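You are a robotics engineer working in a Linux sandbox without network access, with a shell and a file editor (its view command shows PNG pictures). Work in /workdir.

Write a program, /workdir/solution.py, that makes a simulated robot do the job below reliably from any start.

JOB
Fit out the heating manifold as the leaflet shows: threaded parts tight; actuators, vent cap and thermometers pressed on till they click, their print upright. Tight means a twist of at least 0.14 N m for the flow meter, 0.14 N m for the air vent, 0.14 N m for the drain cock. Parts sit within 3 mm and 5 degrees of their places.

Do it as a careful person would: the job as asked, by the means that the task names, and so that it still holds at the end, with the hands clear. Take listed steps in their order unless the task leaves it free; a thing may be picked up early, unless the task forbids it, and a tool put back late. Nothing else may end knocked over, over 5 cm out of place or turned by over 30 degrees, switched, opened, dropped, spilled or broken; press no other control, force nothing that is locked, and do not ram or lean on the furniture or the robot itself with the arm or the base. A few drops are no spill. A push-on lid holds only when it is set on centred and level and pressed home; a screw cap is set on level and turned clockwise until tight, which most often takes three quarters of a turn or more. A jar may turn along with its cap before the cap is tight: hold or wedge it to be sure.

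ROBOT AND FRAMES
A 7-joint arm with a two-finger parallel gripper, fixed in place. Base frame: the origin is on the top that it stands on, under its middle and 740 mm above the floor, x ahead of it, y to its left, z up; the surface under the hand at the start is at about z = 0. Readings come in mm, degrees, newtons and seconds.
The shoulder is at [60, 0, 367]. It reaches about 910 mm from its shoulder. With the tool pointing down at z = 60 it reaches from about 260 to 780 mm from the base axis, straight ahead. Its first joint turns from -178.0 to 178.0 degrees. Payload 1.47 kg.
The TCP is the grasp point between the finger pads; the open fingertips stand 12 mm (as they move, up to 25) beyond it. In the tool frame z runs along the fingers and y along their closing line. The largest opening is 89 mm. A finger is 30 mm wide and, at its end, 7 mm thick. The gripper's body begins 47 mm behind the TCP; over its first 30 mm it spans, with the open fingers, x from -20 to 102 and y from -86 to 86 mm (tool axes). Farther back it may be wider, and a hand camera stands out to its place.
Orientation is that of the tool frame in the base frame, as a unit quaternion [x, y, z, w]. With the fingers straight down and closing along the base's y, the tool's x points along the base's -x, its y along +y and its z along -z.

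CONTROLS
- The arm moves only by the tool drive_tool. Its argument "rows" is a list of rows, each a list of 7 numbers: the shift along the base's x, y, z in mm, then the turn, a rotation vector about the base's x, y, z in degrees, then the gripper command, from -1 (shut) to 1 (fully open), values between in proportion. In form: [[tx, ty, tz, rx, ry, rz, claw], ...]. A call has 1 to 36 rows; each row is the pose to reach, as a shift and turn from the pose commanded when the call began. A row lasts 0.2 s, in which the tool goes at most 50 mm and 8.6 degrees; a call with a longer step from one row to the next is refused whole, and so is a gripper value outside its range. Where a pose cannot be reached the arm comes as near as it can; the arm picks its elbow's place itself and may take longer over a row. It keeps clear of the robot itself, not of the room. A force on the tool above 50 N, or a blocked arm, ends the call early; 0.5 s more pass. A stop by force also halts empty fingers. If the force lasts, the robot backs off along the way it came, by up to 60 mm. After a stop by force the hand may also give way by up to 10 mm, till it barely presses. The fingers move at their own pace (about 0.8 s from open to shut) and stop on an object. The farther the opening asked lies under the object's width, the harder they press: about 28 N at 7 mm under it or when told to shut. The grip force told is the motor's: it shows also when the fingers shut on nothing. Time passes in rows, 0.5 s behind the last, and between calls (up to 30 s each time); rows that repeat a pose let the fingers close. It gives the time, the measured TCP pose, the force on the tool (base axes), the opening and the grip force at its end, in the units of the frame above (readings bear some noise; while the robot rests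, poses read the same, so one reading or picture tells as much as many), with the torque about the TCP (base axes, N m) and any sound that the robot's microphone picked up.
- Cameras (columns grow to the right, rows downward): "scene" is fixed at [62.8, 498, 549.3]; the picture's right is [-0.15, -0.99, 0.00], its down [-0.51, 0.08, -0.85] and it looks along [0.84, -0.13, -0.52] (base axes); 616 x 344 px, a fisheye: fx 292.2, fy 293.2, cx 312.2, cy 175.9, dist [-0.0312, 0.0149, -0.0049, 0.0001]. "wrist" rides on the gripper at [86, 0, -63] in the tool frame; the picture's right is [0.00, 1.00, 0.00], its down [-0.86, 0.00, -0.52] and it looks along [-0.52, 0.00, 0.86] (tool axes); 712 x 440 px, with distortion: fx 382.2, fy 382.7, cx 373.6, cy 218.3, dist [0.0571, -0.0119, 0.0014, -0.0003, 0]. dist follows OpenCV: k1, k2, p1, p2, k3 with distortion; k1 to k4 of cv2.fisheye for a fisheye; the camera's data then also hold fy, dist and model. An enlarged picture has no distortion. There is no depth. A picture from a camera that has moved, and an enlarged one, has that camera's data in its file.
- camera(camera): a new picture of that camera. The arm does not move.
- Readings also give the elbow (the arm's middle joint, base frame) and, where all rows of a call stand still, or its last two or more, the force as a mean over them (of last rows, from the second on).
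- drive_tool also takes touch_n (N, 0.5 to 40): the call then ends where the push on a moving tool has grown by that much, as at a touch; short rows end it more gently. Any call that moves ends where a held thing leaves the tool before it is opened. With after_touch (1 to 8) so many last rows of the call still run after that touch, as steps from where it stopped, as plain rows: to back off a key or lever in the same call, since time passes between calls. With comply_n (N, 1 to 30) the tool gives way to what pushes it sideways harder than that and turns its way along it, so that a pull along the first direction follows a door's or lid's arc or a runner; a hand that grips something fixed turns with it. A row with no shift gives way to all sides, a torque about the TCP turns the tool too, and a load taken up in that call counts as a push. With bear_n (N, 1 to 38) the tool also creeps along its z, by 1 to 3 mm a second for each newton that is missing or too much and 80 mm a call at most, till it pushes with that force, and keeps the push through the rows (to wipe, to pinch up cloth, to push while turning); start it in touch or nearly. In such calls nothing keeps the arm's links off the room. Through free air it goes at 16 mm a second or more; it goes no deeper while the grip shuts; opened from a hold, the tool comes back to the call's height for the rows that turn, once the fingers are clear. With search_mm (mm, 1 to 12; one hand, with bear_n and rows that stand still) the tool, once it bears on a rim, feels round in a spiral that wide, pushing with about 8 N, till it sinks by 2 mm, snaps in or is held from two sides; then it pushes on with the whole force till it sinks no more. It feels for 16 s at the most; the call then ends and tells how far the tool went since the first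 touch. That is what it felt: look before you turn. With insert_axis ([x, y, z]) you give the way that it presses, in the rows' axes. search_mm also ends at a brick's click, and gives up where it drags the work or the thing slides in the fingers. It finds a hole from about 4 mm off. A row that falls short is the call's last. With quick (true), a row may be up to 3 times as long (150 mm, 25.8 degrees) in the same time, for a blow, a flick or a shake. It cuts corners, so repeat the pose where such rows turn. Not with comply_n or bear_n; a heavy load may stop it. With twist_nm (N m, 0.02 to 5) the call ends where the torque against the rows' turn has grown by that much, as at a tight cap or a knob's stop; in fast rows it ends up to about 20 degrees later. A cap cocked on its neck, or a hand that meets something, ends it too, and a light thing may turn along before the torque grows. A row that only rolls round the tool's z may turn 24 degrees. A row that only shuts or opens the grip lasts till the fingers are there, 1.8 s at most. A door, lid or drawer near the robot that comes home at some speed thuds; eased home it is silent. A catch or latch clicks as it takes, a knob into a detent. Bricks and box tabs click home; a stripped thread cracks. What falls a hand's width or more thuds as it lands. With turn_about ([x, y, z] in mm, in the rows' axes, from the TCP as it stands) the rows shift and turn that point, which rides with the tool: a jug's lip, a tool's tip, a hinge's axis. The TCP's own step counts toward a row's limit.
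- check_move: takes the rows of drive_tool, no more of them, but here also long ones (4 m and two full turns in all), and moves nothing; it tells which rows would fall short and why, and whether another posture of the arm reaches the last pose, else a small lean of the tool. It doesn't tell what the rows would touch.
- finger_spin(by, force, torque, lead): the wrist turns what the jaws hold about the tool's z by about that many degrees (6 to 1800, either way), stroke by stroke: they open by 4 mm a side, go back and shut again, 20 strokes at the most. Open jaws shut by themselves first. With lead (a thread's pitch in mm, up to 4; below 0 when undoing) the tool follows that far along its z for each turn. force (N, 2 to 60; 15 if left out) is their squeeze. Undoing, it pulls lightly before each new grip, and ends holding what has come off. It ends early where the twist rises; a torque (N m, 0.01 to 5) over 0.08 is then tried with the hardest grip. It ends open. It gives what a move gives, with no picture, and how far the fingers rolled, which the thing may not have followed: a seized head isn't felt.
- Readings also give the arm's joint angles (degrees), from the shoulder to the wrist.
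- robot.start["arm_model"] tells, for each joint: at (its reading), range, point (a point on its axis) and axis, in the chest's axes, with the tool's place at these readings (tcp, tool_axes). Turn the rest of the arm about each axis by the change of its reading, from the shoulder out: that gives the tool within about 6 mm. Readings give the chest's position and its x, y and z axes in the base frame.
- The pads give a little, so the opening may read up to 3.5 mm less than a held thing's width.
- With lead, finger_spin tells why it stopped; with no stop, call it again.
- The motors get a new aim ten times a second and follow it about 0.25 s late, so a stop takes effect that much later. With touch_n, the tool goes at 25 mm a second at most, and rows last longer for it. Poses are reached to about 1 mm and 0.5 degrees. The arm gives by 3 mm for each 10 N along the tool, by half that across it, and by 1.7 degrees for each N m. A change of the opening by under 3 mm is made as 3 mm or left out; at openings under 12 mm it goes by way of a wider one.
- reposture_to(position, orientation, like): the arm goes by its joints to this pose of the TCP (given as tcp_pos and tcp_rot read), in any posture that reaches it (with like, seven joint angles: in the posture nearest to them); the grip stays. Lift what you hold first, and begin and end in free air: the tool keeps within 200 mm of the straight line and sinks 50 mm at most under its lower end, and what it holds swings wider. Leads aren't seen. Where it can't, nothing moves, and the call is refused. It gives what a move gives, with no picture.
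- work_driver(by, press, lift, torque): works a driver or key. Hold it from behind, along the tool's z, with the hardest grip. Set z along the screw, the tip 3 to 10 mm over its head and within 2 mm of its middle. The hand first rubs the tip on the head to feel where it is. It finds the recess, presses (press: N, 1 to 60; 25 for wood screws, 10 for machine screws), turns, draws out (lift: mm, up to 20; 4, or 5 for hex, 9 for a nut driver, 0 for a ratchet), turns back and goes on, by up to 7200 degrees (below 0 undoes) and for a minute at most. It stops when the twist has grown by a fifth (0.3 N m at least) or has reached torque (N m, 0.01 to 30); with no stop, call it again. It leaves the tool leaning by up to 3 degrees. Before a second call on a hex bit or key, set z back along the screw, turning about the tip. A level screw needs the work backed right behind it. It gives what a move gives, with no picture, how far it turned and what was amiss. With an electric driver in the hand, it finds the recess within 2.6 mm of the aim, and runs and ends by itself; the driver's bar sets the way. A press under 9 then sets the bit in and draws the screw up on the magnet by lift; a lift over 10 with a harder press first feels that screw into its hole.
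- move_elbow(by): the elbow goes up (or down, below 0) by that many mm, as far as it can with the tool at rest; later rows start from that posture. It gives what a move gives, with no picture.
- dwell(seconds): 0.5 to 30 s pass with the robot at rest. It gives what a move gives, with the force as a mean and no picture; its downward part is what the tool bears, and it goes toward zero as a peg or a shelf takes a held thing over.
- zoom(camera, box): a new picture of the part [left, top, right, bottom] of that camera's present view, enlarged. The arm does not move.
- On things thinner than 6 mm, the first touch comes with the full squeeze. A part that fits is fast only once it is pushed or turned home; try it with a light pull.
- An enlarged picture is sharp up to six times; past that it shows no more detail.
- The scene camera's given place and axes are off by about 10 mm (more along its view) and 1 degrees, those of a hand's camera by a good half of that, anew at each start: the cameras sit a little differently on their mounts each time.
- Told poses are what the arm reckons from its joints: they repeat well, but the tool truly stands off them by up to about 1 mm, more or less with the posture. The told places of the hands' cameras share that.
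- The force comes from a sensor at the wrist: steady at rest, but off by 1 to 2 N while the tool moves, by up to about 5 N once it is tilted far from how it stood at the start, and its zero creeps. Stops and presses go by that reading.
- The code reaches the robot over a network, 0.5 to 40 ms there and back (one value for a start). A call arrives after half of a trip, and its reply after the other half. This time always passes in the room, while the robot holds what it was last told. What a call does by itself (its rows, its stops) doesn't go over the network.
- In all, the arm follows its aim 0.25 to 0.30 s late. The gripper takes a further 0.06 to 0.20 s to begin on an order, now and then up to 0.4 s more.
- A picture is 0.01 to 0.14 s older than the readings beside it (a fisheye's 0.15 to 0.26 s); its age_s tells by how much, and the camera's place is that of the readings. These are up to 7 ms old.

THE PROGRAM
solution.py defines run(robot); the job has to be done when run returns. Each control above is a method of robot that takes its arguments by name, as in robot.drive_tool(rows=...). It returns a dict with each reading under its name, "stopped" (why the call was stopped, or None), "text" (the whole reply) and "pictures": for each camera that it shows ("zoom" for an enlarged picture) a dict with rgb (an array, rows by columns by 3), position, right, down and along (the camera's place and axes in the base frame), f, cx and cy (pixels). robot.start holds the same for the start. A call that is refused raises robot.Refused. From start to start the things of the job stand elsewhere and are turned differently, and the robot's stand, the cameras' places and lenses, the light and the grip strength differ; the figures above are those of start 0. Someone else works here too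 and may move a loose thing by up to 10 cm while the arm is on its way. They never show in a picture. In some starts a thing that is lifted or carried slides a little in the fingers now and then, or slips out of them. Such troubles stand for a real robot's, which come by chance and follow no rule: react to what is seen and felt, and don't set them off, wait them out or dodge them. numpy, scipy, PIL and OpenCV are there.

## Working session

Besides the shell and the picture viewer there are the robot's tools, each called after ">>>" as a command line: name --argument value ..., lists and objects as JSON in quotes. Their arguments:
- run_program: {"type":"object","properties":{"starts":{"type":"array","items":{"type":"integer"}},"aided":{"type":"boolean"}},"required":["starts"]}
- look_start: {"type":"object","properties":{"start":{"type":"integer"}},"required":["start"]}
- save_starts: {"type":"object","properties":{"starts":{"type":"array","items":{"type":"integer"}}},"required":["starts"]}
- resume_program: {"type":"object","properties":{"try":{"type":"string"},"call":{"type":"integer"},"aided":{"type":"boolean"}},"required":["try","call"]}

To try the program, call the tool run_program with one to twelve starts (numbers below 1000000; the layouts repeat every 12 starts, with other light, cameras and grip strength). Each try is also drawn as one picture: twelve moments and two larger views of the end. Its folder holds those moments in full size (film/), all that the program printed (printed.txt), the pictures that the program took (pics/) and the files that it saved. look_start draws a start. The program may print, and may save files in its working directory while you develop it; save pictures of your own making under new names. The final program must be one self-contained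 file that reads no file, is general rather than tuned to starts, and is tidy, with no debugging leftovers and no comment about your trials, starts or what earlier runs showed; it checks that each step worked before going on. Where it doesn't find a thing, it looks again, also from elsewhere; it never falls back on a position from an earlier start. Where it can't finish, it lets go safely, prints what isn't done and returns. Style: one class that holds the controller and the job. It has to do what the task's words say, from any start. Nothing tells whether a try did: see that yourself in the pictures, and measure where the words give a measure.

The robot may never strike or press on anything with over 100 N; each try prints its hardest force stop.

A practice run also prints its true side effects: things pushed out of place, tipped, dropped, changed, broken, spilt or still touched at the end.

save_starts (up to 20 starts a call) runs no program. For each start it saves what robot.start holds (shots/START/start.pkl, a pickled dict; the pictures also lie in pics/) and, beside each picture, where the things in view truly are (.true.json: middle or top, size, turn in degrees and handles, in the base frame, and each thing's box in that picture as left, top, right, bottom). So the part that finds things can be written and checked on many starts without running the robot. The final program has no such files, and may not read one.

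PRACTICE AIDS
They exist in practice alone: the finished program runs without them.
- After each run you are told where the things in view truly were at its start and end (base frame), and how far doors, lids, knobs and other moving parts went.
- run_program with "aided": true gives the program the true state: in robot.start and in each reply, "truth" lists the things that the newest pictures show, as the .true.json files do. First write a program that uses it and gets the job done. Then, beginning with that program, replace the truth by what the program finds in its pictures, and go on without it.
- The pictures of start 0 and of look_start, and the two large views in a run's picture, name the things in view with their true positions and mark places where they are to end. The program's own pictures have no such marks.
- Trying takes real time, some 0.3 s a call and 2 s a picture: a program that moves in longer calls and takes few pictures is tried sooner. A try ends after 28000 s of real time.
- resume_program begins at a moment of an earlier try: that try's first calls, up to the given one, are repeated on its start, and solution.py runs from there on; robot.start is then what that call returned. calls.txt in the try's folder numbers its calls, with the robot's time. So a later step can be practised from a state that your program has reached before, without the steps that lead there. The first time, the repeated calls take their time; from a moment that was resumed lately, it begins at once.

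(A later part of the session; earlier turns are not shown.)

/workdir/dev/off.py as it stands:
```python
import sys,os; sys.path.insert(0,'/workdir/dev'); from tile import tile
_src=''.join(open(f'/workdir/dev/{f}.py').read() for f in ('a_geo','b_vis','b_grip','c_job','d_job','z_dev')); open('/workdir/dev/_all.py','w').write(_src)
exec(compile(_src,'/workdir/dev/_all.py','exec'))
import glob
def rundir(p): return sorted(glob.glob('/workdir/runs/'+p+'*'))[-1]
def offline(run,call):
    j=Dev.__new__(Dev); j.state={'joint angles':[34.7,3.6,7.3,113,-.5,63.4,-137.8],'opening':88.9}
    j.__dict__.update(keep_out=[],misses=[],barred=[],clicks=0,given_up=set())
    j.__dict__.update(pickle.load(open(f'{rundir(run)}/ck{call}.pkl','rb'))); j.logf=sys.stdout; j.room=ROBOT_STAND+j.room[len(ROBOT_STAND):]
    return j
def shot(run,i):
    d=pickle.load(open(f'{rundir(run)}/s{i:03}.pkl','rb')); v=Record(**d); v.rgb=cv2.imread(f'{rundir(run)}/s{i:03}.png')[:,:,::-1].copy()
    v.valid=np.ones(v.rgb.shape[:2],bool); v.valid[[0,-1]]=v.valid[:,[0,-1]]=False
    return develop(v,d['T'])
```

```bash
cd /workdir && sed -n 300,560p dev/d_job.py; cat dev/z_dev.py; cat dev/e5.py; cat dev/plan.py; cat m rs lg tr mk.sh
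```

```text
        """Starts the held part in its port and lets go of it."""
        fit, port = FITS[step.kind], self.port(step.port)
        place = self.bring_over(self.port_target(step))
        if place is None:
            raise Trouble(f'the {step.kind} cannot be fitted in this grasp')
        rim = place.pos[2] + fit.rim - fit.home
        self.drive(place.pos - 3 * Z, place.rot, step=3, touch_n=3)
        for search in (False, True):
            if search and self.holding():
                self.nudge(settle=3, bear_n=8, search_mm=5, insert_axis=[0, 0, -1])
                self.drive(self.pos + 1.5 * Z)
            if self.holding():
                self.push(7 if fit.finish == 'screw' else 14, rim - 6)
            step.sure = self.holding() and (self.pos[2] < rim - 5.5 or self.captive())
            if step.sure:
                break
        else:
            self.nudge(place.ways[0], step=3, touch_n=6)
            if self.holding() and not self.state['stopped']:
                raise Trouble(f'the {step.kind} did not go in')
        depth = 3.5 if fit.finish == 'screw' else np.clip(rim - self.pos[2], 0, fit.rim - fit.home)
        self.stands_in(step, port + Z * (fit.rim - depth))
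        self.let_go(self.held.width + 10, place.ways[1])

    def stands_in(self, step, foot):
        step.part = Record(kind=step.kind, foot=foot, axis=Z)
        self.fitted.append(step.part)

    def stances(self, foot, holds, opening, sweeps):
        """Poses of the hand at a fitted part, each with the clockwise turn that it has room for, the best first."""
        solids, hand = beside(self.obstacles(), foot), hand_spheres(opening)
        for hold in holds:
            poses = {yaw: (foot + turn(Z * yaw) @ hold.pos, turn(Z * yaw) @ hold.rot) for yaw in range(0, 360, 15)}
            gaps = {yaw: sweep_gap(solids, hand, rot, pos, Z * 45) for yaw, (pos, rot) in poses.items()}
            for sweep in sweeps:
                found = []
                for yaw, (pos, rot) in poses.items():
                    passed = [(yaw - by) % 360 for by in range(0, sweep + 1, 15)]
                    gap = min(gaps[way] for way in passed)
                    for cost, q in self.best_postures(pos, rot, solids, hand)[:3] if gap > 2.5 else ():
                        way = [follow(q, *poses[other]) if hold.lean else q + 15 * k * np.eye(7)[6] for k, other in enumerate(passed)]
                        way.append(follow(q, pos + Z * 45, rot))
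                        if (all(stop is not None for stop in way) and (hold.lean or not sweep or way[-2][6] < 145)
                                and self.arm_gaps(np.array(way), solids, hand).min() > 8):
                            found.append(Record(cost=cost + 5 * max(0, 10 - gap), above=way[-1], pos=pos, rot=rot, sweep=sweep,
                                                hold=hold, poses=[poses[other] for other in passed]))
                yield from sorted(found, key=lambda stance: stance.cost)[:3]

    def stand_over(self, foot, holds, opening, sweeps=(0,), sink=0):
        """Takes the hand to above a fitted part and gives the stance that it can take there."""
        self.set_fingers(opening)
        for stance in self.stances(foot, holds, opening, sweeps):
            if (self.arm_gaps(stance.above[None], self.obstacles(), self.hand())[0] > 0 and self.travel(stance.above)
                    and self.can_drive([(pos - Z * sink, rot) for pos, rot in stance.poses])):
                return stance
        raise Trouble('there is no room for the hand')

    def grip_fitted(self, step, pos, rot):
        """Closes the fingers from above round the part that stands in a port."""
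        self.drive(pos, rot, step=5, touch_n=5)
        if abs(self.pos[2] - pos[2]) > 4:
            raise Trouble(f'the {step.kind} does not stand straight')
        self.set_fingers(0)
        if abs(self.state['opening'] - GRIPS[step.kind].width) > 4:
            raise Trouble(f'the fingers did not get round the {step.kind} in its port')

    def touch_top(self, step, leans=UPRIGHT_FIRST):
        """Sets the fingertips on a fitted part; gives the height that the tool has when the part is home."""
        fit, foot = FITS[step.kind], step.part.foot
        sink = foot[2] - self.port(step.port)[2] - fit.home + 8
        stance = self.stand_over(foot, [touch_of(fit.top, fit.straddle, *lean) for lean in leans], fit.straddle, sink=sink)
        home = stance.pos[2] - foot[2] + self.port(step.port)[2] + fit.home
        self.drive(stance.pos * [1, 1, 0] + Z * (home - 6), stance.rot, step=4, touch_n=3)
        short = self.pos[2] - home
        if short < -4:
            self.forget(step.part)
            step.part = None
            raise Trouble(f'the {step.kind} is not in its port')
        foot[2] = self.port(step.port)[2] + fit.home + max(short, 0)
        if short > fit.rim - fit.home + 2:
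            raise Trouble(f'the {step.kind} stands too high')
        return home

    def shortfall(self, step):
        """By how much a fitted part stands above its place, as the fingertips feel it."""
        short = -self.touch_top(step) + self.pos[2]
        self.nudge(Z * 40)
        return short

    def press_home(self, step):
        """Presses a part down with the fingertips until it clicks or, where it has no click, sits."""
        finish = FITS[step.kind].finish
        home = self.touch_top(step, SLANTED_FIRST if finish == 'dial' else UPRIGHT_FIRST)
        short = self.push(40, home - 4) - home
        seated = short < 1.5 and (self.clicks > step.clicks or finish == 'press')
        self.nudge(Z * 50)
        step.part.foot[2] = self.port(step.port)[2] + FITS[step.kind].home + max(short, 0)
        if not seated:
            raise Trouble(f'the {step.kind} did not go home')

    def twist_felt(self, pivot):
        """The twist that the part between the fingers bears when it is turned on gently, up to a little more than tight."""
        def twist():
            return self.state['torque'][2] + np.cross(self.pos - pivot, self.force)[2] / 1000

        rest = twist()
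        self.set_fingers(0)
        for _ in range(14):
            self.orbit(pivot, -1)
            felt = twist() - rest
            if felt > 1.4 * TIGHT:
                break
        self.orbit(pivot, 0.5)
        return felt

    def screw_home(self, step):
        """Turns a threaded part until it is tight, and checks its twist and its height."""
        foot, home = step.part.foot, self.port(step.port)[2] + FITS[step.kind].home
        opening = GRIPS[step.kind].width + 12
        stance = self.stand_over(foot, [hold_of(step.kind, *lean) for lean in UPRIGHT_FIRST], opening + 3, (120, 90, 60, 45, 30), 4)
        self.grip_fitted(step, stance.pos, stance.rot)
        for _ in range(1620 // stance.sweep):
            sink = min(THREAD_LEAD * stance.sweep / 360, foot[2] - home)
            self.set_fingers(0)
            reply = self.orbit(foot, -stance.sweep, sink, arc=4, twist_nm=1.2 * TIGHT)
            self.set_fingers(opening)
            foot[2] -= sink
            stance.pos[2] -= sink
            self.drive(stance.pos, stance.rot, foot)
            if reply['stopped']:
                break
        twist = self.twist_felt(foot)
        self.let_go(opening, Z * 50)
        if twist < 1.15 * TIGHT:
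            raise Trouble(f'the {step.kind} is not tight')
        if self.shortfall(step) > 2:
            raise Trouble(f'the {step.kind} is jammed in its thread')

    def print_error(self, step):
        """By how much a fitted dial has to be turned anticlockwise for its print to stand upright."""
        centre = step.part.foot + Z * length(step.kind)
        for slant in (None, 45, 25, 55):
            if slant is None or self.look_at(centre, 160, (slant,)) is not None:
                up, clarity = read_dial(self.snap(centre, 55), centre)
                if clarity > 0.35:
                    return (self.manifold[2] - up + 180) % 360 - 180
        raise Trouble(f'the print of the {step.kind} cannot be read')

    def set_print(self, step):
        """Turns a fitted dial, stroke by stroke, until its print stands upright."""
        foot, opening = step.part.foot, GRIPS[step.kind].width + 10
        for _ in range(4):
            error = self.print_error(step)
            if abs(error) < 2:
                return
            stance = self.stand_over(foot, [hold_of(step.kind, *lean) for lean in UPRIGHT_FIRST], opening,
                                     [by for by in (120, 90, 60, 45, 30, 15) if by < abs(error) + 30])
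            strokes = int(np.ceil(abs(error) / stance.sweep))
            start = turn(-Z * max(error, 0) / strokes)
            pos, rot = foot + start @ (stance.pos - foot), start @ stance.rot
            for _ in range(strokes):
                self.drive(pos * [1, 1, 0] + Z * self.pos[2], rot, foot)
                self.grip_fitted(step, pos, rot)
                self.orbit(foot, error / strokes)
                self.set_fingers(opening)
            self.nudge(Z * 45, step=15)
        raise Trouble(f'the print of the {step.kind} does not stand upright')

    def fit(self, step):
        """Does what is left to do of a step."""
        if step.part is None:
            if not self.holding():
                self.fetch(step)
            step.clicks = self.clicks
            self.set_in(step)
        if not step.sure:
            self.shortfall(step)
        step.sure = False
        finish = FITS[step.kind].finish
        if finish == 'screw':
            return self.screw_home(step)
        if finish == 'dial':
            self.set_print(step)
        self.press_home(step)
        if finish == 'dial':
            self.set_print(step)

    # ------------------------------------------------------------ the whole job

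    def recover(self):
        """Gets the hand free and empty after something went wrong, and looks for what has gone astray."""
        self.call('dwell', seconds=1)
        near = self.pos * [1, 1, 0]
        if not self.holding():
            self.held = None
            if self.opening == 0 and self.state['opening'] > 4:
                self.set_fingers(self.state['opening'] + 10)
        if self.gaps(self.joints[None], np.vstack([self.obstacles(), TABLE_TOP]), self.hand())[0] < 15:
            self.nudge(45 * (Z if self.held else -self.rot[:, 2]), step=5, touch_n=20)
        if self.held is not None:
            self.put_down(self.table_targets(self.held.kind, near))
        if set(self.missing()) - self.given_up:
            self.search(lambda: not set(self.missing()) - self.given_up, near)
            self.given_up |= set(self.missing())

    def persist(self, action, attempts):
        """Tries an action, recovering after each failure; gives what went wrong last, or None."""
        problem = None
        for _ in range(attempts):
            try:
                if problem is not None:
                    self.recover()
                action()
                return None
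            except (Trouble, self.robot.Refused) as trouble:
                problem = str(trouble)
                print('trouble:', trouble)
                if isinstance(trouble, Hopeless):
                    break
        try:
            self.recover()
        except (Trouble, self.robot.Refused) as trouble:
            print('trouble:', trouble)
        return problem

    def withdraw(self):
        """Takes the empty hand up, clear of the work."""
        if self.held is not None:
            self.nudge(-Z * min(self.pos[2], 170), step=5, touch_n=3)
            self.let_go(self.state['opening'] + 12, -self.rot[:, 2] * 50)
        self.nudge(Z * 80, touch_n=10)

    def assemble(self):
        for k, step in enumerate(self.steps):
            if any(other.problem and other.port == step.port for other in self.steps[:k]):
                step.problem = 'the part under it is not fitted'
            elif step.problem:
                step.problem = self.persist(lambda: self.fit(step), 8)
        self.withdraw()

    def report(self):
        for step in self.steps:
            if step.problem:
                print(f'not done: {step.kind} at port {step.port}: {step.problem}')
        print(f'{sum(not step.problem for step in self.steps)} of {len(self.steps)} parts fitted and checked')

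    def work(self):
        try:
            self.survey()
            self.persist(self.make_room, 5)
            self.assemble()
        except (Trouble, self.robot.Refused) as trouble:
            print('giving up, since', trouble)
        self.report()


import pickle, os, time, traceback
np.set_printoptions(precision=1, suppress=True, linewidth=200)


class Dev(ManifoldFitter):
    def __init__(self, robot, resume=None):
        self.calls, self.shots, self.logf, self.truth = 0, 0, open('log.txt', 'w'), {}
        if resume:
            self.__dict__.update(pickle.load(open(f'/workdir/runs/{resume[0]}/ck{resume[1]}.pkl', 'rb')))
            self.robot, self.state = robot, robot.start
            self.__dict__.setdefault('barred', [])
            self.room = ROBOT_STAND + self.room[len(ROBOT_STAND):]
        else:
            super().__init__(robot)

    def log(self, *a):
        print(*a, file=self.logf, flush=True)

    def call(self, control, **a):
        brief = {k: v for k, v in a.items() if k not in ('rows', 'like', 'turn_about', 'orientation', 'position', 'camera', 'box')}
        if 'rows' in a:
            brief['n'], brief['last'] = len(a['rows']), np.round(a['rows'][-1], 1).tolist()
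        try:
            r = super().call(control, **a)
        except self.robot.Refused as e:
            self.log(self.calls, control, brief, 'REFUSED', e, self.joints, np.round(a.get('like', 0), 1), np.round(a.get('position', 0)))
            raise
        self.calls += 1
        extra = [l for l in r['text'].split('\n') if not l.startswith(('clock', 'tcp_', 'wrist_force', 'torque:', 'opening', 'finger_force', 'joint angles', 'elbow', 'chest', 'truth', 'joints allow'))]
        if control == 'check_move' and 'would fall short' in r:
            self.log(self.calls, 'SHORT', self.joints, r['text'])
        if control == 'reposture_to':
            brief = self.joints.round().astype(int)
        if 'tcp_pos' in r and control not in ('camera', 'zoom'):
            self.log(self.calls, f"t={r['clock']:.0f}", control[:5], brief, 'p', self.pos, 'F', r['wrist_force'], 'T', r['torque'], 'w', r['opening'], 'g', r['finger_force'], '|', r['stopped'] or '', ' '.join(extra)[:400])
        for t in r.get('truth') or []:
            self.truth[t['name'], round(t['centre'][0] / 8), round(t['centre'][1] / 8)] = t
        if control in ('camera', 'zoom') and getattr(self, 'watch', None):
            T = [t for t in r.get('truth') or [] if self.watch in t['name']]
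            if T:
                t = min(T, key=lambda t: np.linalg.norm(np.array(t['centre']) - self.pos))
                self.log('   TRUE', {k: v for k, v in t.items() if k not in ('box', 'name')})
        return r

    def snap(self, *a, **k):
        v = super().snap(*a, **k)
        self.shots += 1
        self.log(self.calls, 'shot', self.shots)
        cv2.imwrite(f's{self.shots:03}.png', v.rgb[:, :, ::-1])
        pickle.dump({k: x for k, x in v.__dict__.items() if k not in ('fits', 'edges', 'clear', 'rgb', 'valid')} | {'T': self.table_colour}, open(f's{self.shots:03}.pkl', 'wb'))
        return v

    def check(self, note=''):
        pickle.dump({k: v for k, v in self.__dict__.items() if k not in ('robot', 'logf')}, open(f'ck{self.calls}.pkl', 'wb'))
        self.log('CHECK', self.calls, note)

    def nearest_truth(self, kind, near):
        T = [t for t in self.state.get('truth') or [] if kind in t['name']]
        return min(T, key=lambda t: np.linalg.norm(np.array(t['centre']) - near), default=None)

    def fit(self, step):
        self.check(f'{step.kind} {step.port}')
        self.watch = step.kind
        try:
            super().fit(step)
        except Trouble as e:
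            self.log('TROUBLE', e)
            raise

    def make_room(self):
        self.check('make_room')
        self.log('LOOSE', [(p.kind, middle(p).round().tolist(), p.tilt) for p in self.loose])
        super().make_room()

    def take(self, part, plan):
        self.watch = part.kind
        self.log('TAKE', part.kind, middle(part), part.axis * 10, 'lean', plan.hold.lean, plan.hold.flip, 'cost', round(plan.cost))
        super().take(part, plan)

    def locate(self, part, view):
        seen = super().locate(part, view)
        self.log('   SEEN', seen and (middle(seen), round(seen.outline, 2)))
        return seen

    def check_hold(self):
        before = self.held
        frame = self.rot @ before.rot.T
        guess = self.pos - frame @ before.pos + frame[:, 2] * length(before.kind) / 2
        r = super().check_hold()
        self.log('   HOLD guess', guess, 'fit', r.foot + r.axis * length(before.kind) / 2, r.axis * 100, 'slide', r.slide, round(r.outline, 2))
        return r

    def recover(self):
        self.log('RECOVER')
        super().recover()


def run(robot):
    Dev(robot).work()
# offline plan of the whole job on the 12 layouts
exec(open('/workdir/dev/off.py').read())
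_v=open('/workdir/dev/vt.py').read().split('\n'); exec(_v[0]); exec('\n'.join(_v[2:]))
def world(s):
    f=f'/workdir/dev/world{s}.pkl'
    j=offline('015',29)
    if not os.path.exists(f):
        L,V,pl,lf,H,TR=scene(s)
        j.manifold=pl; j.loose=[]; j.fitted=[]
        j.room=ROBOT_STAND + bench_solids(pl) + manifold_solids(pl) + leaflet_solids(lf)+[holder_solid(h) for h in H]
        for v in V: j.note_parts(v)
        def err(p): return min([np.linalg.norm(middle(p)[:2]-t['centre'][:2]) for t in TR if t['name']==p.kind]+[999])
        print(s,'found',len(j.loose),'false',[(p.kind,middle(p).round()) for p in j.loose if err(p)>8],'missing',j.missing(),'err',np.mean([err(p) for p in j.loose if err(p)<8]))
        pickle.dump((pl,lf,H,[p for p in j.loose if err(p)<8 or len(j.known(p.kind))<=j.to_fit(p.kind)]),open(f,'wb'))
    pl,lf,H,j.loose=pickle.load(open(f,'rb')); j.manifold=pl; j.fitted=[]
    j.room=ROBOT_STAND + bench_solids(pl) + manifold_solids(pl) + leaflet_solids(lf)+[holder_solid(h) for h in H]
    return j
def simulate(s):
    j=world(s); out=[]; j.state["tcp_pos"]=[400,0,300]
    def go(q):
        w=j.route(q,22) or out.append('r9') or j.route(q,9)
        if w is None: out.append('NOROUTE')
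        j.state['joint angles']=q
    j.travel=lambda q: go(q) or True; j.can_drive=lambda p: True; j.check=j.log=lambda *a:0
    def drag(part):
        out.append(f'DRAG({part.kind})'); j.forget(part); part.foot=j.port(7)*[1,1,0]-heading(j.manifold[2])*90+heading(j.manifold[2]+90)*100+Z*part.foot[2]; j.loose.append(part); return True
    j.drag=drag
    j.set_fingers=lambda o: j.state.update(opening=o)
    def take(part,plan):
        j.set_fingers(plan.opening); go(plan.postures[1]); j.forget(part); j.held=plan.hold; j.state.update({'opening':plan.hold.width,'joint angles':plan.postures[2]})
        out.append(f'{plan.hold.lean}/{plan.hold.flip}:{plan.cost:.0f},{plan.total:.0f}')
    def put_down(ts):
        for t in ts:
            p=j.plan_place(j.held,t)
            if p: break
        go(p.postures[1]); j.loose.append(Record(kind=j.held.kind,foot=p.foot,axis=p.frame[:,2],tilt=t.tilt,trust=0)); out.append(f'ASIDE({j.held.kind},{t.tilt})'); j.held=None; j.state['joint angles']=p.postures[2]
    j.take=take; j.put_down=put_down; j.search=lambda *a:False
    steps=j.steps=[Record(kind=k,port=p,part=None) for k,p in STEPS]; t0=time.time()
    j.make_room()
    for st in steps:
        out.append('| '+st.kind.split()[-1][:4]); fit=FITS[st.kind]
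        st.part=Record(kind=st.kind,foot=j.port(st.port)+Z*fit.home,axis=Z)
        try:
            j.fetch(st); p=j.plan_place(j.held,j.port_target(st)); go(p.postures[1]); j.held=None; j.state['joint angles']=p.postures[2]
        except Trouble as e: out.append('!!'+str(e))
        j.fitted.append(st.part)
        try:
            if fit.finish in('screw','dial'):
                z=j.stand_over(st.part.foot,[hold_of(st.kind,*x) for x in UPRIGHT_FIRST],GRIPS[st.kind].width+(15 if fit.finish=='screw' else 10),(120,90,60,45,30)); out.append(f's{z.sweep}'+(f'L{z.hold.lean}' if z.hold.lean else ''))
            z=j.stand_over(st.part.foot,[touch_of(fit.top,fit.straddle,*x) for x in (SLANTED_FIRST if fit.finish=='dial' else UPRIGHT_FIRST)],fit.straddle); out.extend([f'tL{z.hold.lean}']*bool(z.hold.lean))
        except Trouble as e: out.append('!!'+str(e))
    print(s,f'{time.time()-t0:.0f}s',' '.join(out),flush=True)
if __name__=='__main__':
    for s in sys.argv[1:]: simulate(int(s))
#!/bin/bash
cd /workdir; ./mk.sh dev/a_geo.py dev/b_vis.py dev/b_grip.py dev/c_job.py dev/d_job.py dev/z_dev.py dev/$1.py; python3 -c "import solution"
#!/bin/bash
# rs RUNDIR CALL : build a dev solution that resumes the job from a checkpoint
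cat > /workdir/dev/e6.py <<P


def run(robot):
    j = Dev(robot, resume=('$(basename $(ls -d /workdir/runs/$1* | tail -1))', $2))
    ${3:-pass}
    j.assemble()
    j.report()
P
/workdir/m e6
#!/bin/bash
# lg RUN [from] [to]: compact log
d=$(ls -d /workdir/runs/$1* | tail -1)
python3 - "$d/log.txt" "${2:-0}" "${3:-99999}" <<'P'
import sys,re
on=int(sys.argv[2])==0
for l in open(sys.argv[1]):
    m=re.match(r'(\d+) ',l)
    if m: on=int(sys.argv[2])<=int(m[1])<=int(sys.argv[3])
    if " shot " in l: continue
    l=re.sub(r"stops so far: . the hardest at \d+ N|stops so far: ., the hardest at \d+ N|T \[[^\]]*\]|g \d+.\d \|","",l)
    l=re.sub(r"size: \[[^\]]*\]|.size.: \[[^\]]*\],","",l)
    if not on or ('repos' in l and l.rstrip().endswith('|')): continue
    l=re.sub(r"mean force: \[[^\]]*\]",'',l); l=re.sub(r"'insert_axis': \[[^\]]*\], ",'',l); l=re.sub(r"the commanded pose now.*?got",'',l)
    l=l.replace("'",'').replace('.0,',',').replace('.0]',']').replace(', ',' ').replace('-0 ','0 ').replace('last: ','').replace('the force on the tool changed by as much as was asked','touch')
    print(re.sub(' +',' ',l.rstrip())[:int(330)])
P
#!/bin/bash
# tr RUN [n]: the lines before each trouble
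d=$(ls -d /workdir/runs/$1* | tail -1)
./lg $1 | grep -B${2:-8} -A0 "^TROUBLE" | cut -c1-${3:-170}
#!/bin/bash
cat "$@" > /workdir/solution.py
```

```bash
cd /workdir && export OMP_NUM_THREADS=1 && ./m e5 && (timeout 500 python3 dev/plan.py 8 3 1 & timeout 500 python3 dev/plan.py 2 6 10; wait)
```

```text
2 36s | mete 65/1:21,157 s120 | mete 55/0:27,191 s120 | mete 105/0:20,97 ASIDE(flow meter,96) 55/0:21,147 s120 | ring 0/0:0,93 | ring 0/0:0,80 | ring 0/0:0,85 | cock 55/0:11,166 s120L15 tL15 | vent 65/0:24,200 s120 | cap 0/0:8,125 | inse 30/0:4,60 | inse 15/1:5,151 | inse 15/0:5,99 | actu 0/0:0,165 | actu 65/0:10,217 | actu 105/0:26,122 ASIDE(actuator,90) 55/0:8,129 | ther 0/0:0,95 s90 tL45 | ther 0/0:0,109 s120 tL45
8 50s None/None:41,246 ASIDE(valve insert,0) | mete 65/0:21,166 s120 | mete 75/0:48,210 s120 | mete 105/0:72,162 ASIDE(flow meter,96) 65/0:21,120 s120 | ring 0/0:0,105 | ring 0/0:0,107 | ring 0/0:0,160 | cock 45/0:11,189 r9 NOROUTE !!there is no room for the hand | vent 75/1:11,194 s120 | cap 15/0:22,205 | inse 30/1:4,221 tL30 | inse 15/1:5,176 tL15 | inse 30/0:4,130 | actu 30/0:47,255 tL15 | actu 45/1:59,303 tL15 | actu 105/0:25,125 ASIDE(actuator,90) 45/0:23,204 | ther 0/0:0,115 s90 tL45 | ther 15/0:32,91 s120 tL45
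6 35s | mete 55/1:21,155 s120 | mete 65/0:21,190 s120 | mete 105/1:20,187 ASIDE(flow meter,96) 55/0:21,183 s120 | ring 0/0:0,80 | ring 0/0:0,132 | ring 0/0:0,108 | cock 65/0:27,136 s60L15 tL15 | vent 55/0:8,163 s120 | cap 0/0:8,114 | inse 30/0:4,89 tL15 | inse 30/0:12,75 | inse 15/0:5,137 | actu 45/0:7,166 tL15 | actu 55/0:56,193 | actu 75/0:20,199 | ther 0/0:0,186 s90 tL45 | ther 0/0:0,104 s120 tL45
3 34s None/None:21,153 ASIDE(flow meter,96) | mete 55/0:21,179 s120 | mete 75/1:20,229 s120 | mete 105/1:20,180 ASIDE(flow meter,96) 75/1:20,215 s120 | ring 0/0:0,93 | ring 0/0:0,109 | ring 0/0:0,117 | cock 75/1:11,186 s90L15 tL15 | vent 90/1:41,260 ASIDE(air vent,88) 65/1:10,173 s120 | cap 0/0:8,128 | inse 15/0:5,86 tL15 | inse 30/0:4,98 tL15 | inse 15/0:5,88 | actu 55/1:8,162 tL15 | actu 45/0:23,174 | actu 65/0:21,265 | ther 0/0:0,108 s90 tL45 | ther 0/0:0,97 s120 tL45
10 37s DRAG(valve insert) | mete 55/0:21,151 s120 | mete 45/0:21,153 s120 | mete 90/0:17,147 ASIDE(flow meter,96) 45/0:21,157 s120 | ring 0/0:0,92 | ring 0/0:0,97 | ring 0/0:0,92 | cock 65/0:10,141 s90L15 tL15 | vent 65/0:10,178 s120 | cap 0/0:8,106 | inse 30/0:4,97 tL15 | inse 30/0:4,107 tL15 | inse 55/1:15,264 | actu 45/0:23,174 tL15 | actu 45/0:23,145 | actu 65/0:68,279 | ther 0/0:0,110 s90 tL45 | ther 0/0:0,85 s120 tL45
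1 38s None/None:26,136 ASIDE(air vent,88) | mete 65/0:21,147 s120 | mete 65/0:21,187 s120 | mete 75/1:20,185 s120 | ring 0/0:0,113 | ring 0/0:0,116 | ring 0/0:0,139 | cock 45/0:11,128 s60L15 | vent 45/0:7,181 s120 | cap 0/0:27,118 | inse 15/0:5,105 tL15 | inse 30/0:4,116 tL15 | inse 0/0:41,227 | actu 45/0:7,230 tL15 | actu 65/0:10,161 tL15 | actu 135/1:44,247 ASIDE(actuator,90) 75/0:20,205 | ther 0/0:0,195 s90 tL45 | ther 0/0:0,112 s120 tL45
```

```bash
cd /workdir && ls runs | tail -12; cat dev/holds.py; for r in 028_start11 028_start5 029_start0 029_start1 029_start2 029_start3; do echo == $r; python3 dev/holds.py $r; done 2>&1 | cut -c1-150 | head -120
```

```text
023_start11
024_start11
025_start11
026_start11
027_start11
028_start11
028_start5
029_start0
029_start1
029_start2
029_start3
030_start0
import sys,re,glob,numpy as np
np.set_printoptions(precision=1,suppress=True,linewidth=200)
for pat in sys.argv[1:]:
  for d in sorted(glob.glob('/workdir/runs/'+pat+'*')):
    L=open(d+'/log.txt').read().split('\n'); print(d[-12:]); take=''; shot=0
    for i,l in enumerate(L):
        if l.startswith('TAKE'): take=re.sub(r'\[.*\] ','',l[5:]).split(' cost')[0]
        if ' shot ' in l: shot=l.split()[-1]
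        if 'HOLD' in l:
            v=[np.array(x.split(),float) for x in re.findall(r'\[([^\]]*)\]',l)]
            t=[x for x in L[i-3:i] if 'TRUE' in x]
            if t:
                T=eval(t[-1].split('TRUE')[1]); c=np.array(T['centre'])
                print(f'{shot:>3} {take[-24:]:24} true-guess',c-v[0],'tilt',T['tilt'],'true-fit',c-v[1],'slide',v[3],l.split()[-1])
            else: print(f'{shot:>3} {take[-24:]:24} no truth slide',v[3],l.split()[-1])
== 028_start11
/028_start11
 15 flow meter lean 55 0     true-guess [-0.2 -0.4 -1.2] tilt 1 true-fit [ 0.7 -0.7  0. ] slide [-0.3  0.5  1.8  2.4] 0.37
 17 flow meter lean 45 0     true-guess [-0.2 -0.3 -0.6] tilt 0 true-fit [2.6 2.4 0.2] slide [-4.2 -0.1  3.9  5.4] 0.27
 19 flow meter lean 120 1    true-guess [ 0.7 -0.2 -0.6] tilt 96 true-fit [ 0.   0.3 -2.4] slide [ 1.9  0.5  1.1 -7.6] 0.17
 21 flow meter lean 55 1     true-guess [-0.5 -0.3  1.1] tilt 2 true-fit [0.8 0.3 9.8] slide [-9.7  1.   3.2  5.5] 0.27
 23 lock ring lean 0 0       true-guess [1.  1.1 0.3] tilt 0 true-fit [1.4 1.3 0.9] slide [-0.4  0.   0.6 -1.6] 0.31
 25 lock ring lean 0 0       true-guess [0.8 0.9 0.2] tilt 0 true-fit [1.5 1.8 1.1] slide [-0.9  0.2  0.9 -1.5] 0.33
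 27 lock ring lean 15 1      true-guess [ 0.2  0.1 -0.5] tilt 0 true-fit [ 0.5  0.  -0.7] slide [-0.   0.2 -0.2 -0.8] 0.27
 72 air vent lean 75 0       true-guess [-0.1  0.6  0.4] tilt 1 true-fit [-0.3 -2.4 -0.6] slide [-1.6 -0.9  2.4 -0.2] 0.26
 74 vent cap lean 0 0        true-guess [0.7 0.5 0. ] tilt 0 true-fit [-1.4  0.1 -2.2] slide [  3.7   0.3  -2.1 -14.6] 0.19
 76 valve insert lean 0 0    true-guess [0.7 0.2 0.8] tilt 1 true-fit [2.9 0.1 1.9] slide [-1.9  0.   1.1 -1.5] 0.35
 78 valve insert lean 0 0    true-guess [ 0.1  0.6 -0.4] tilt 0 true-fit [2.  2.3 1.1] slide [-2.3 -0.1  1.5 -1.5] 0.4
 80 valve insert lean 0 0    true-guess [-0.4  0.5 -0.1] tilt 0 true-fit [-2.9  1.   1.1] slide [-2.1  0.2  1.2 -1.4] 0.39
 82 actuator lean 45 0       true-guess [0.3 0.4 0.2] tilt 0 true-fit [ 1.  -0.1 -0.3] slide [-0.7  0.5 -0.1 -2.3] 0.4
 84 actuator lean 55 0       true-guess [-0.2  0.1  0.5] tilt 0 true-fit [-0.7  0.9  1.1] slide [-0.5  0.   1.6  3.4] 0.42
 86 actuator lean 75 0       true-guess [-0.6  0.4  0.4] tilt 1 true-fit [-1.2  1.1 -0.7] slide [-1.4 -0.   0.7  0.4] 0.37
 88 lue thermometer lean 0 0 true-guess [ 0.8  1.2 -0.6] tilt 0 true-fit [ 0.6  0.5 -1.7] slide [ 0.5  0.1 -1.1  0.8] 0.32
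 93 red thermometer lean 0 0 true-guess [-0.2  1.   0.4] tilt 0 true-fit [-0.3  1.2  0.2] slide [ 0.   0.1 -0.2 -0.8] 0.35
== 028_start5
s/028_start5
 18 air vent lean None None  true-guess [ 0.4 -0.6 -0.5] tilt 89 true-fit [ 0.  -1.7 -2.1] slide [ 0.7  0.7 -1.7  1.9] 0.42
 20 flow meter lean 45 0     true-guess [ 0.1 -0.8 -1.5] tilt 1 true-fit [ 0.1  1.3 -0.8] slide [-0.7  0.6  1.8 -0.8] 0.32
 22 flow meter lean 65 1     true-guess [-0.4  0.  -0.2] tilt 0 true-fit [ 2.   2.6 18.1] slide [-12.6   0.8  13.6 -10.8] 0.19
 76 lock ring lean 0 0       true-guess [ 0.1 -0.2  0.2] tilt 0 true-fit [10.5  0.2 11. ] slide [-9.5  0.4 10.8 -8.3] 0.23
 80 lock ring lean 0 0       true-guess [ 1.3 -0.1  0. ] tilt 0 true-fit [ 8.5 -0.6  5.5] slide [-6.7 -0.4  5.5 -4.3] 0.25
 82 drain cock lean 75 0     true-guess [-0.3 -1.2  0.2] tilt 3 true-fit [-1.4  2.1 -1.9] slide [-1.5  0.3 -0.5 -9.7] 0.36
 84 air vent lean 55 0       true-guess [-0.3 -0.1 -0.6] tilt 1 true-fit [-0.1 -0.8  0. ] slide [ 0.4  0.5  0.5 -1.2] 0.38
 86 vent cap lean 0 0        true-guess [-0.4 -0.1  1.8] tilt 0 true-fit [1.3 0.2 0.3] slide [-1.4  0.3 -1.5 -2.3] 0.27
 88 valve insert lean 0 0    true-guess [ 0.4 -0.2 -0.3] tilt 1 true-fit [2.5 0.1 1.1] slide [-1.7  0.3  1.4 -1.7] 0.41
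 90 valve insert lean 0 0    true-guess [ 0.3 -0.4 -0.1] tilt 1 true-fit [-0.6  2.   1.1] slide [-2.3  0.3  1.2 -1.6] 0.33
 92 valve insert lean 0 0    true-guess [-0.3 -0.1 -0.1] tilt 0 true-fit [-2.8  1.1  1.8] slide [-2.4  0.3  1.8 -1.7] 0.32
 94 actuator lean 65 0       true-guess [-0.1 -0.8 -0.6] tilt 1 true-fit [ 0.2  2.1 -1.3] slide [-1.8 -0.4  2.2 -1.1] 0.48
 96 actuator lean 75 0       true-guess [-0.3 -0.2  0.1] tilt 0 true-fit [-0.6  0.6 -0.6] slide [-0.9  0.1  0.6 -0.3] 0.4
 98 actuator lean 75 0       true-guess [ 0.6 -1.1 -0.5] tilt 5 true-fit [ 0.5  0.7 -1.4] slide [-1.7  0.2  2.6  5.9] 0.34
100 lue thermometer lean 0 0 true-guess [ 0.4 -0.4 -0.2] tilt 0 true-fit [-0.4 -1.1 -1.9] slide [ 0.8  0.3 -1.7  0.9] 0.36
105 red thermometer lean 0 0 true-guess [-0.3 -0.6 -0.3] tilt 0 true-fit [ 0.  -0.2 -1.3] slide [-0.3  0.2 -1.  -0.5] 0.42
== 029_start0
s/029_start0
 17 red thermometer lean 0 0 true-guess [-0.1  0.4 -0.3] tilt 0 true-fit [-0.1  0.4 -1.5] slide [ 0.   0.1 -1.2 -0.2] 0.37
 19 flow meter lean 55 0     true-guess [-0.1 -0.2 -0.6] tilt 1 true-fit [-0.5 -1.8 -0.5] slide [-1.1 -0.3  1.5  0.6] 0.35
 21 flow meter lean 65 1     true-guess [0.3 1.  1.6] tilt 0 true-fit [ 1.1  4.8 18.8] slide [-10.8  -0.3  14.2 -13.1] 0.17
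 23 flow meter lean 105 0    true-guess [ 0.2  0.5 -0.3] tilt 96 true-fit [1.3 0.8 8.6] slide [ 0.7 -0.5 12.9 15.1] 0.29
 25 flow meter lean 55 0     true-guess [ 0.6 -0.3 -1. ] tilt 0 true-fit [ 0.6  0.2 -0.4] slide [ 0.2 -0.2  0.7 -0.2] 0.4
 27 lock ring lean 0 0       true-guess [ 0.3 -0.4  0. ] tilt 0 true-fit [ 0.8 -0.3 -0.3] slide [-0.5  0.1 -0.3 -0.8] 0.23
 29 lock ring lean 0 0       true-guess [ 1.9 -0.5  0.4] tilt 0 true-fit [ 2.1 -0.3  0.1] slide [-0.2  0.2 -0.3 -1.1] 0.28
 31 lock ring lean 0 0       true-guess [ 0.8 -0.2 -0.3] tilt 0 true-fit [1.6 0.2 0.2] slide [-0.7  0.1  0.5 -1.6] 0.3
 33 drain cock lean 75 0     true-guess [ 0.3  1.  -0.5] tilt 1 true-fit [ 0.   0.1 -0.2] slide [ 1.1  0.3 -2.2 -4.4] 0.33
 35 air vent lean None None  true-guess [ 0.6 -0.7 -0.7] tilt 88 true-fit [ 0.  -0.6 -0.8] slide [ 0.4 -0.2  0.1  2.5] 0.43
 37 air vent lean 55 0       true-guess [0.  0.1 0.2] tilt 1 true-fit [ 0.4 -0.1 -0.8] slide [-0.1  0.5 -1.4 -4.5] 0.32
 39 vent cap lean 0 0        true-guess [ 1.3 -0.6  0.1] tilt 0 true-fit [ 1.6 -0.4 -0.3] slide [-0.2  0.1 -0.4 -1.4] 0.34
 41 valve insert lean 0 0    true-guess [ 0.2 -0.2 -0.4] tilt 0 true-fit [3.2 0.6 1.6] slide [-3.8 -0.   2.   3. ] 0.36
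 43 valve insert lean 0 0    true-guess [0.3 0.3 0.1] tilt 1 true-fit [-0.1  2.   0.9] slide [-1.4  0.3  0.8 -1.6] 0.3
 45 valve insert lean 0 0    true-guess [-0.1  0.6  0.2] tilt 0 true-fit [1.5 1.  0.8] slide [-1.3 -0.1  0.6 -1.4] 0.37
 47 actuator lean 75 0       true-guess [ 0.5 -0.3 -0.3] tilt 0 true-fit [ 0.9  0.4 -0.6] slide [-0.4 -0.5  0.4 -0.2] 0.43
 49 actuator lean 75 0       true-guess [ 0.   0.4 -0.1] tilt 1 true-fit [ 0.3  2.  -1.3] slide [-1.6 -0.2  1.2  0.3] 0.41
 51 actuator lean 120 0      true-guess [-0.5 -0.2  0.3] tilt 91 true-fit [ 1.  -0.3  3.2] slide [-1.8 -0.3  5.  12.5] 0.34
 53 actuator lean 55 0       true-guess [ 0.  -0.2 -0.1] tilt 0 true-fit [-0.2  0.7  0.3] slide [-0.6  0.2  1.3  2.3] 0.32
 55 lue thermometer lean 0 0 true-guess [0.5 0.5 0.2] tilt 0 true-fit [ 0.   0.2 -1.3] slide [ 0.3  0.2 -1.5  0.9] 0.34
 60 red thermometer lean 0 0 true-guess [0.3 0.2 0.6] tilt 0 true-fit [ 0.2  0.1 -0.8] slide [-0.   0.  -1.4  0.8] 0.34
== 029_start1
s/029_start1
 15 actuator lean 90 0       true-guess [ 0.5 -0.6  0.2] tilt 90 true-fit [-0.2 -1.4  0.6] slide [-1.1  0.3  0.4 -1. ] 0.23
 17 flow meter lean 65 0     true-guess [ 0.1 -0.2 -0.8] tilt 0 true-fit [-0.5  0.4 -1.1] slide [ 0.3  0.6 -0.9 -1.9] 0.42
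 19 flow meter lean 65 1     true-guess [0.2 0.8 2. ] tilt 0 true-fit [ 5.4  5.2 11. ] slide [-6.5  0.6  9.1  4. ] 0.25
 21 flow meter lean 65 0     true-guess [ 0.8  0.3 -0.4] tilt 1 true-fit [-0.1  0.2 -1.1] slide [-0.   0.1 -1.3 -0.9] 0.42
 23 lock ring lean 0 0       true-guess [ 0.9 -0.1 -0.4] tilt 0 true-fit [ 1.5  0.1 -0.8] slide [-0.5  0.2 -0.4 -1.6] 0.33
 25 lock ring lean 0 0       true-guess [ 1.2 -0.2  0. ] tilt 1 true-fit [ 0.5  0.1 -1. ] slide [ 0.8  0.2 -1.  -1.2] 0.35
 27 lock ring lean 0 0       true-guess [1.  0.  0.8] tilt 0 true-fit [ 1.5  0.1 -0.4] slide [-0.4  0.1 -1.2 -1.2] 0.32
 29 drain cock lean 55 0     true-guess [ 0.1  0.  -0.1] tilt 0 true-fit [-1.4  5.  -1.4] slide [ 4.4 -0.  -7.3 -8.8] 0.35
 31 air vent lean 90 0       true-guess [ 0.6  0.4 -0.3] tilt 88 true-fit [1.5 2.1 1. ] slide [-1.6 -0.7  1.3 -0.3] 0.32
 33 air vent lean 45 0       true-guess [-0.4  0.8 -0.6] tilt 1 true-fit [-0.2  2.5 -1.8] slide [ 1.   0.6 -2.7 -4. ] 0.38
 35 vent cap lean 0 0        true-guess [ 0.7 -0.8  0.1] tilt 0 true-fit [ 1.2 -0.5  0. ] slide [-0.4  0.2 -0.1 -0.8] 0.3
== 029_start2
s/029_start2
 26 flow meter lean 65 1     true-guess [ 0.  -0.3  0.9] tilt 1 true-fit [-2.4  6.4 13.7] slide [-9.2 -0.5 11.3  2.3] 0.24
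 28 flow meter lean 65 0     true-guess [ 0.5 -0.2  0.3] tilt 1 true-fit [ 0.5  0.5 -0.5] slide [-0.6  0.4 -0.  -0.9] 0.41
 30 flow meter lean 105 0    true-guess [ 0.2  0.8 -0.7] tilt 96 true-fit [0.2 1.3 0.6] slide [-0.2 -0.1  1.1 -0.9] 0.29
 32 flow meter lean 45 0     true-guess [ 0.3  0.1 -1.2] tilt 0 true-fit [-7.5  8.9  3.4] slide [-6.7 -0.7 12.1  4.5] 0.33
 34 lock ring lean 0 0       true-guess [ 0.1 -0.2  0.3] tilt 0 true-fit [0.5 0.4 0.1] slide [-0.5  0.1 -0.2 -1.1] 0.31
 36 lock ring lean 0 0       true-guess [0.5 0.8 0.3] tilt 0 true-fit [0.7 1.1 0.4] slide [-0.2  0.   0.1 -0.9] 0.32
 38 lock ring lean 0 0       true-guess [ 1.   0.8 -0.6] tilt 0 true-fit [ 1.1  1.  -0.4] slide [-0.2  0.1  0.2 -0.8] 0.32
 40 drain cock lean 55 0     true-guess [-0.3  0.   0. ] tilt 1 true-fit [-0.9  0.4 -0.2] slide [ 0.9  0.  -1.3 -2. ] 0.41
 42 air vent lean 45 1       true-guess [-1.2  0.2  1.6] tilt 2 true-fit [-0.5 -0.5 -0.2] slide [ 0.8  0.  -0.8  4.3] 0.39
 44 vent cap lean 0 0        true-guess [0.6 0.4 0.1] tilt 0 true-fit [ 0.5  0.4 -0.2] slide [ 0.1  0.1 -0.3 -1. ] 0.34
 46 valve insert lean 0 0    true-guess [ 0.3 -0.1 -0.5] tilt 1 true-fit [-0.1 -1.6  0.3] slide [-1.2 -0.   0.8 -1.2] 0.32
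 48 valve insert lean 0 0    true-guess [-0.2  0.9 -0.4] tilt 1 true-fit [-0.3  2.6  0.8] slide [-1.5  0.1  1.2 -0.7] 0.35
 50 valve insert lean 65 1   true-guess [-0.6 -1.   0.1] tilt 0 true-fit [1.4 2.7 3.9] slide [-5.6 -0.1  0.1 19.1] 0.57
 52 actuator lean 45 0       true-guess [-0.1  0.   0.7] tilt 1 true-fit [-1.   0.7  0. ] slide [-0.3  0.5 -0.1 -4.2] 0.37
 54 actuator lean 0 0        true-guess [0.6 0.8 0.2] tilt 0 true-fit [ 0.2  0.4 -0.2] slide [ 0.7  0.2 -0.4 -0.4] 0.35
 56 actuator lean 105 0      true-guess [ 0.7 -0.7  0.5] tilt 90 true-fit [ 0.8 -1.   0.2] slide [-0.4 -0.  -0.2 -0.4] 0.22
 58 actuator lean 55 0       true-guess [0.3 0.6 0.6] tilt 1 true-fit [-0.1  1.2  1. ] slide [-0.4 -0.   1.3  2.7] 0.37
 60 lue thermometer lean 0 0 true-guess [-0.4  0.4  0.2] tilt 0 true-fit [-0.5 -0.3 -1. ] slide [ 0.5  0.2 -1.2  0.8] 0.35
 65 red thermometer lean 0 0 true-guess [-0.1  0.3  0.1] tilt 0 true-fit [-0.1 -0.5 -1.3] slide [ 0.7  0.1 -1.4  0.7] 0.32
== 029_start3
s/029_start3
 14 low meter lean None None true-guess [0.7 0.4 0.6] tilt 96 true-fit [2.1 1.  1. ] slide [-1.5  0.   0.7 -0.9] 0.42
 18 flow meter lean 55 0     true-guess [-0.1 -1.7  0.4] tilt 4 true-fit [ 0.3 -0.6  0.1] slide [ 0.6  0.2  0.2 -4.5] 0.41
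 19 flow meter lean 55 0     true-guess [ 1.6  0.7 -0.6] tilt 96 true-fit [-0.8 -1.  -0.4] slide [-2.8 -0.  -1.5  1.7] 0.48
 21 flow meter lean 65 0     true-guess [ 0.   0.1 -0.1] tilt 0 true-fit [ 0.  -0.5 -0.4] slide [-0.2  0.1  0.2 -1. ] 0.39
 23 flow meter lean 75 1     true-guess [-0.1 -0.7  0.9] tilt 1 true-fit [1.8 2.9 8.7] slide [ -3.   -0.1  12.1 -19.7] 0.2
 25 flow meter lean 105 1    true-guess [ 0.7  1.1 -0.5] tilt 96 true-fit [1.6 1.5 9.9] slide [-2.9 -0.1  3.7 28. ] 0.27
 27 flow meter lean 75 1     true-guess [ 0.5 -0.4 -0.2] tilt 1 true-fit [-1.6  6.1  6.5] slide [-6.4 -0.3  6.5  7.1] 0.27
 29 lock ring lean 0 0       true-guess [1.3 0.5 0.1] tilt 0 true-fit [2.6 0.7 0.9] slide [-1.1 -0.1  0.8 -2.1] 0.31
 31 lock ring lean 0 0       true-guess [ 0.1  0.2 -0.1] tilt 0 true-fit [-0.8  1.1  0.6] slide [-1.2  0.   0.7 -0.9] 0.33
 33 lock ring lean 0 0       true-guess [ 0.7 -0.6  3.7] tilt 1 true-fit [0.8 1.7 0.8] slide [-2.3 -0.2 -2.9 -0.2] 0.29
 35 drain cock lean 65 0     true-guess [-0.8  0.1 -0.7] tilt 0 true-fit [-1.   0.4 -0.4] slide [ 0.7  0.1 -0.7 -1.5] 0.43
 37 air vent lean 90 0       true-guess [-0.6 -1.2 -0.9] tilt 88 true-fit [1.7 1.6 1.3] slide [-3.3 -0.6  2.2 -0.6] 0.31
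 39 air vent lean 65 0       true-guess [1.  0.9 0.6] tilt 1 true-fit [-0.2 -1.2 -0.7] slide [-1.6 -0.6  0.7 -3.6] 0.28
 43 vent cap lean 0 0        true-guess [ 0.5 -0.2 -0.6] tilt 0 true-fit [2.1 0.1 0.2] slide [-1.4 -0.   0.8 -1. ] 0.27
 45 valve insert lean 0 0    true-guess [ 0.5 -0.9 -1.3] tilt 0 true-fit [-0.4 -3.5  0.5] slide [-2.4 -0.1  1.8 -1.6] 0.42
 47 valve insert lean 0 0    true-guess [ 1.1  0.2 -0.3] tilt 1 true-fit [2.8 0.  0.2] slide [-1.2 -0.1  0.4 -2.3] 0.4
```

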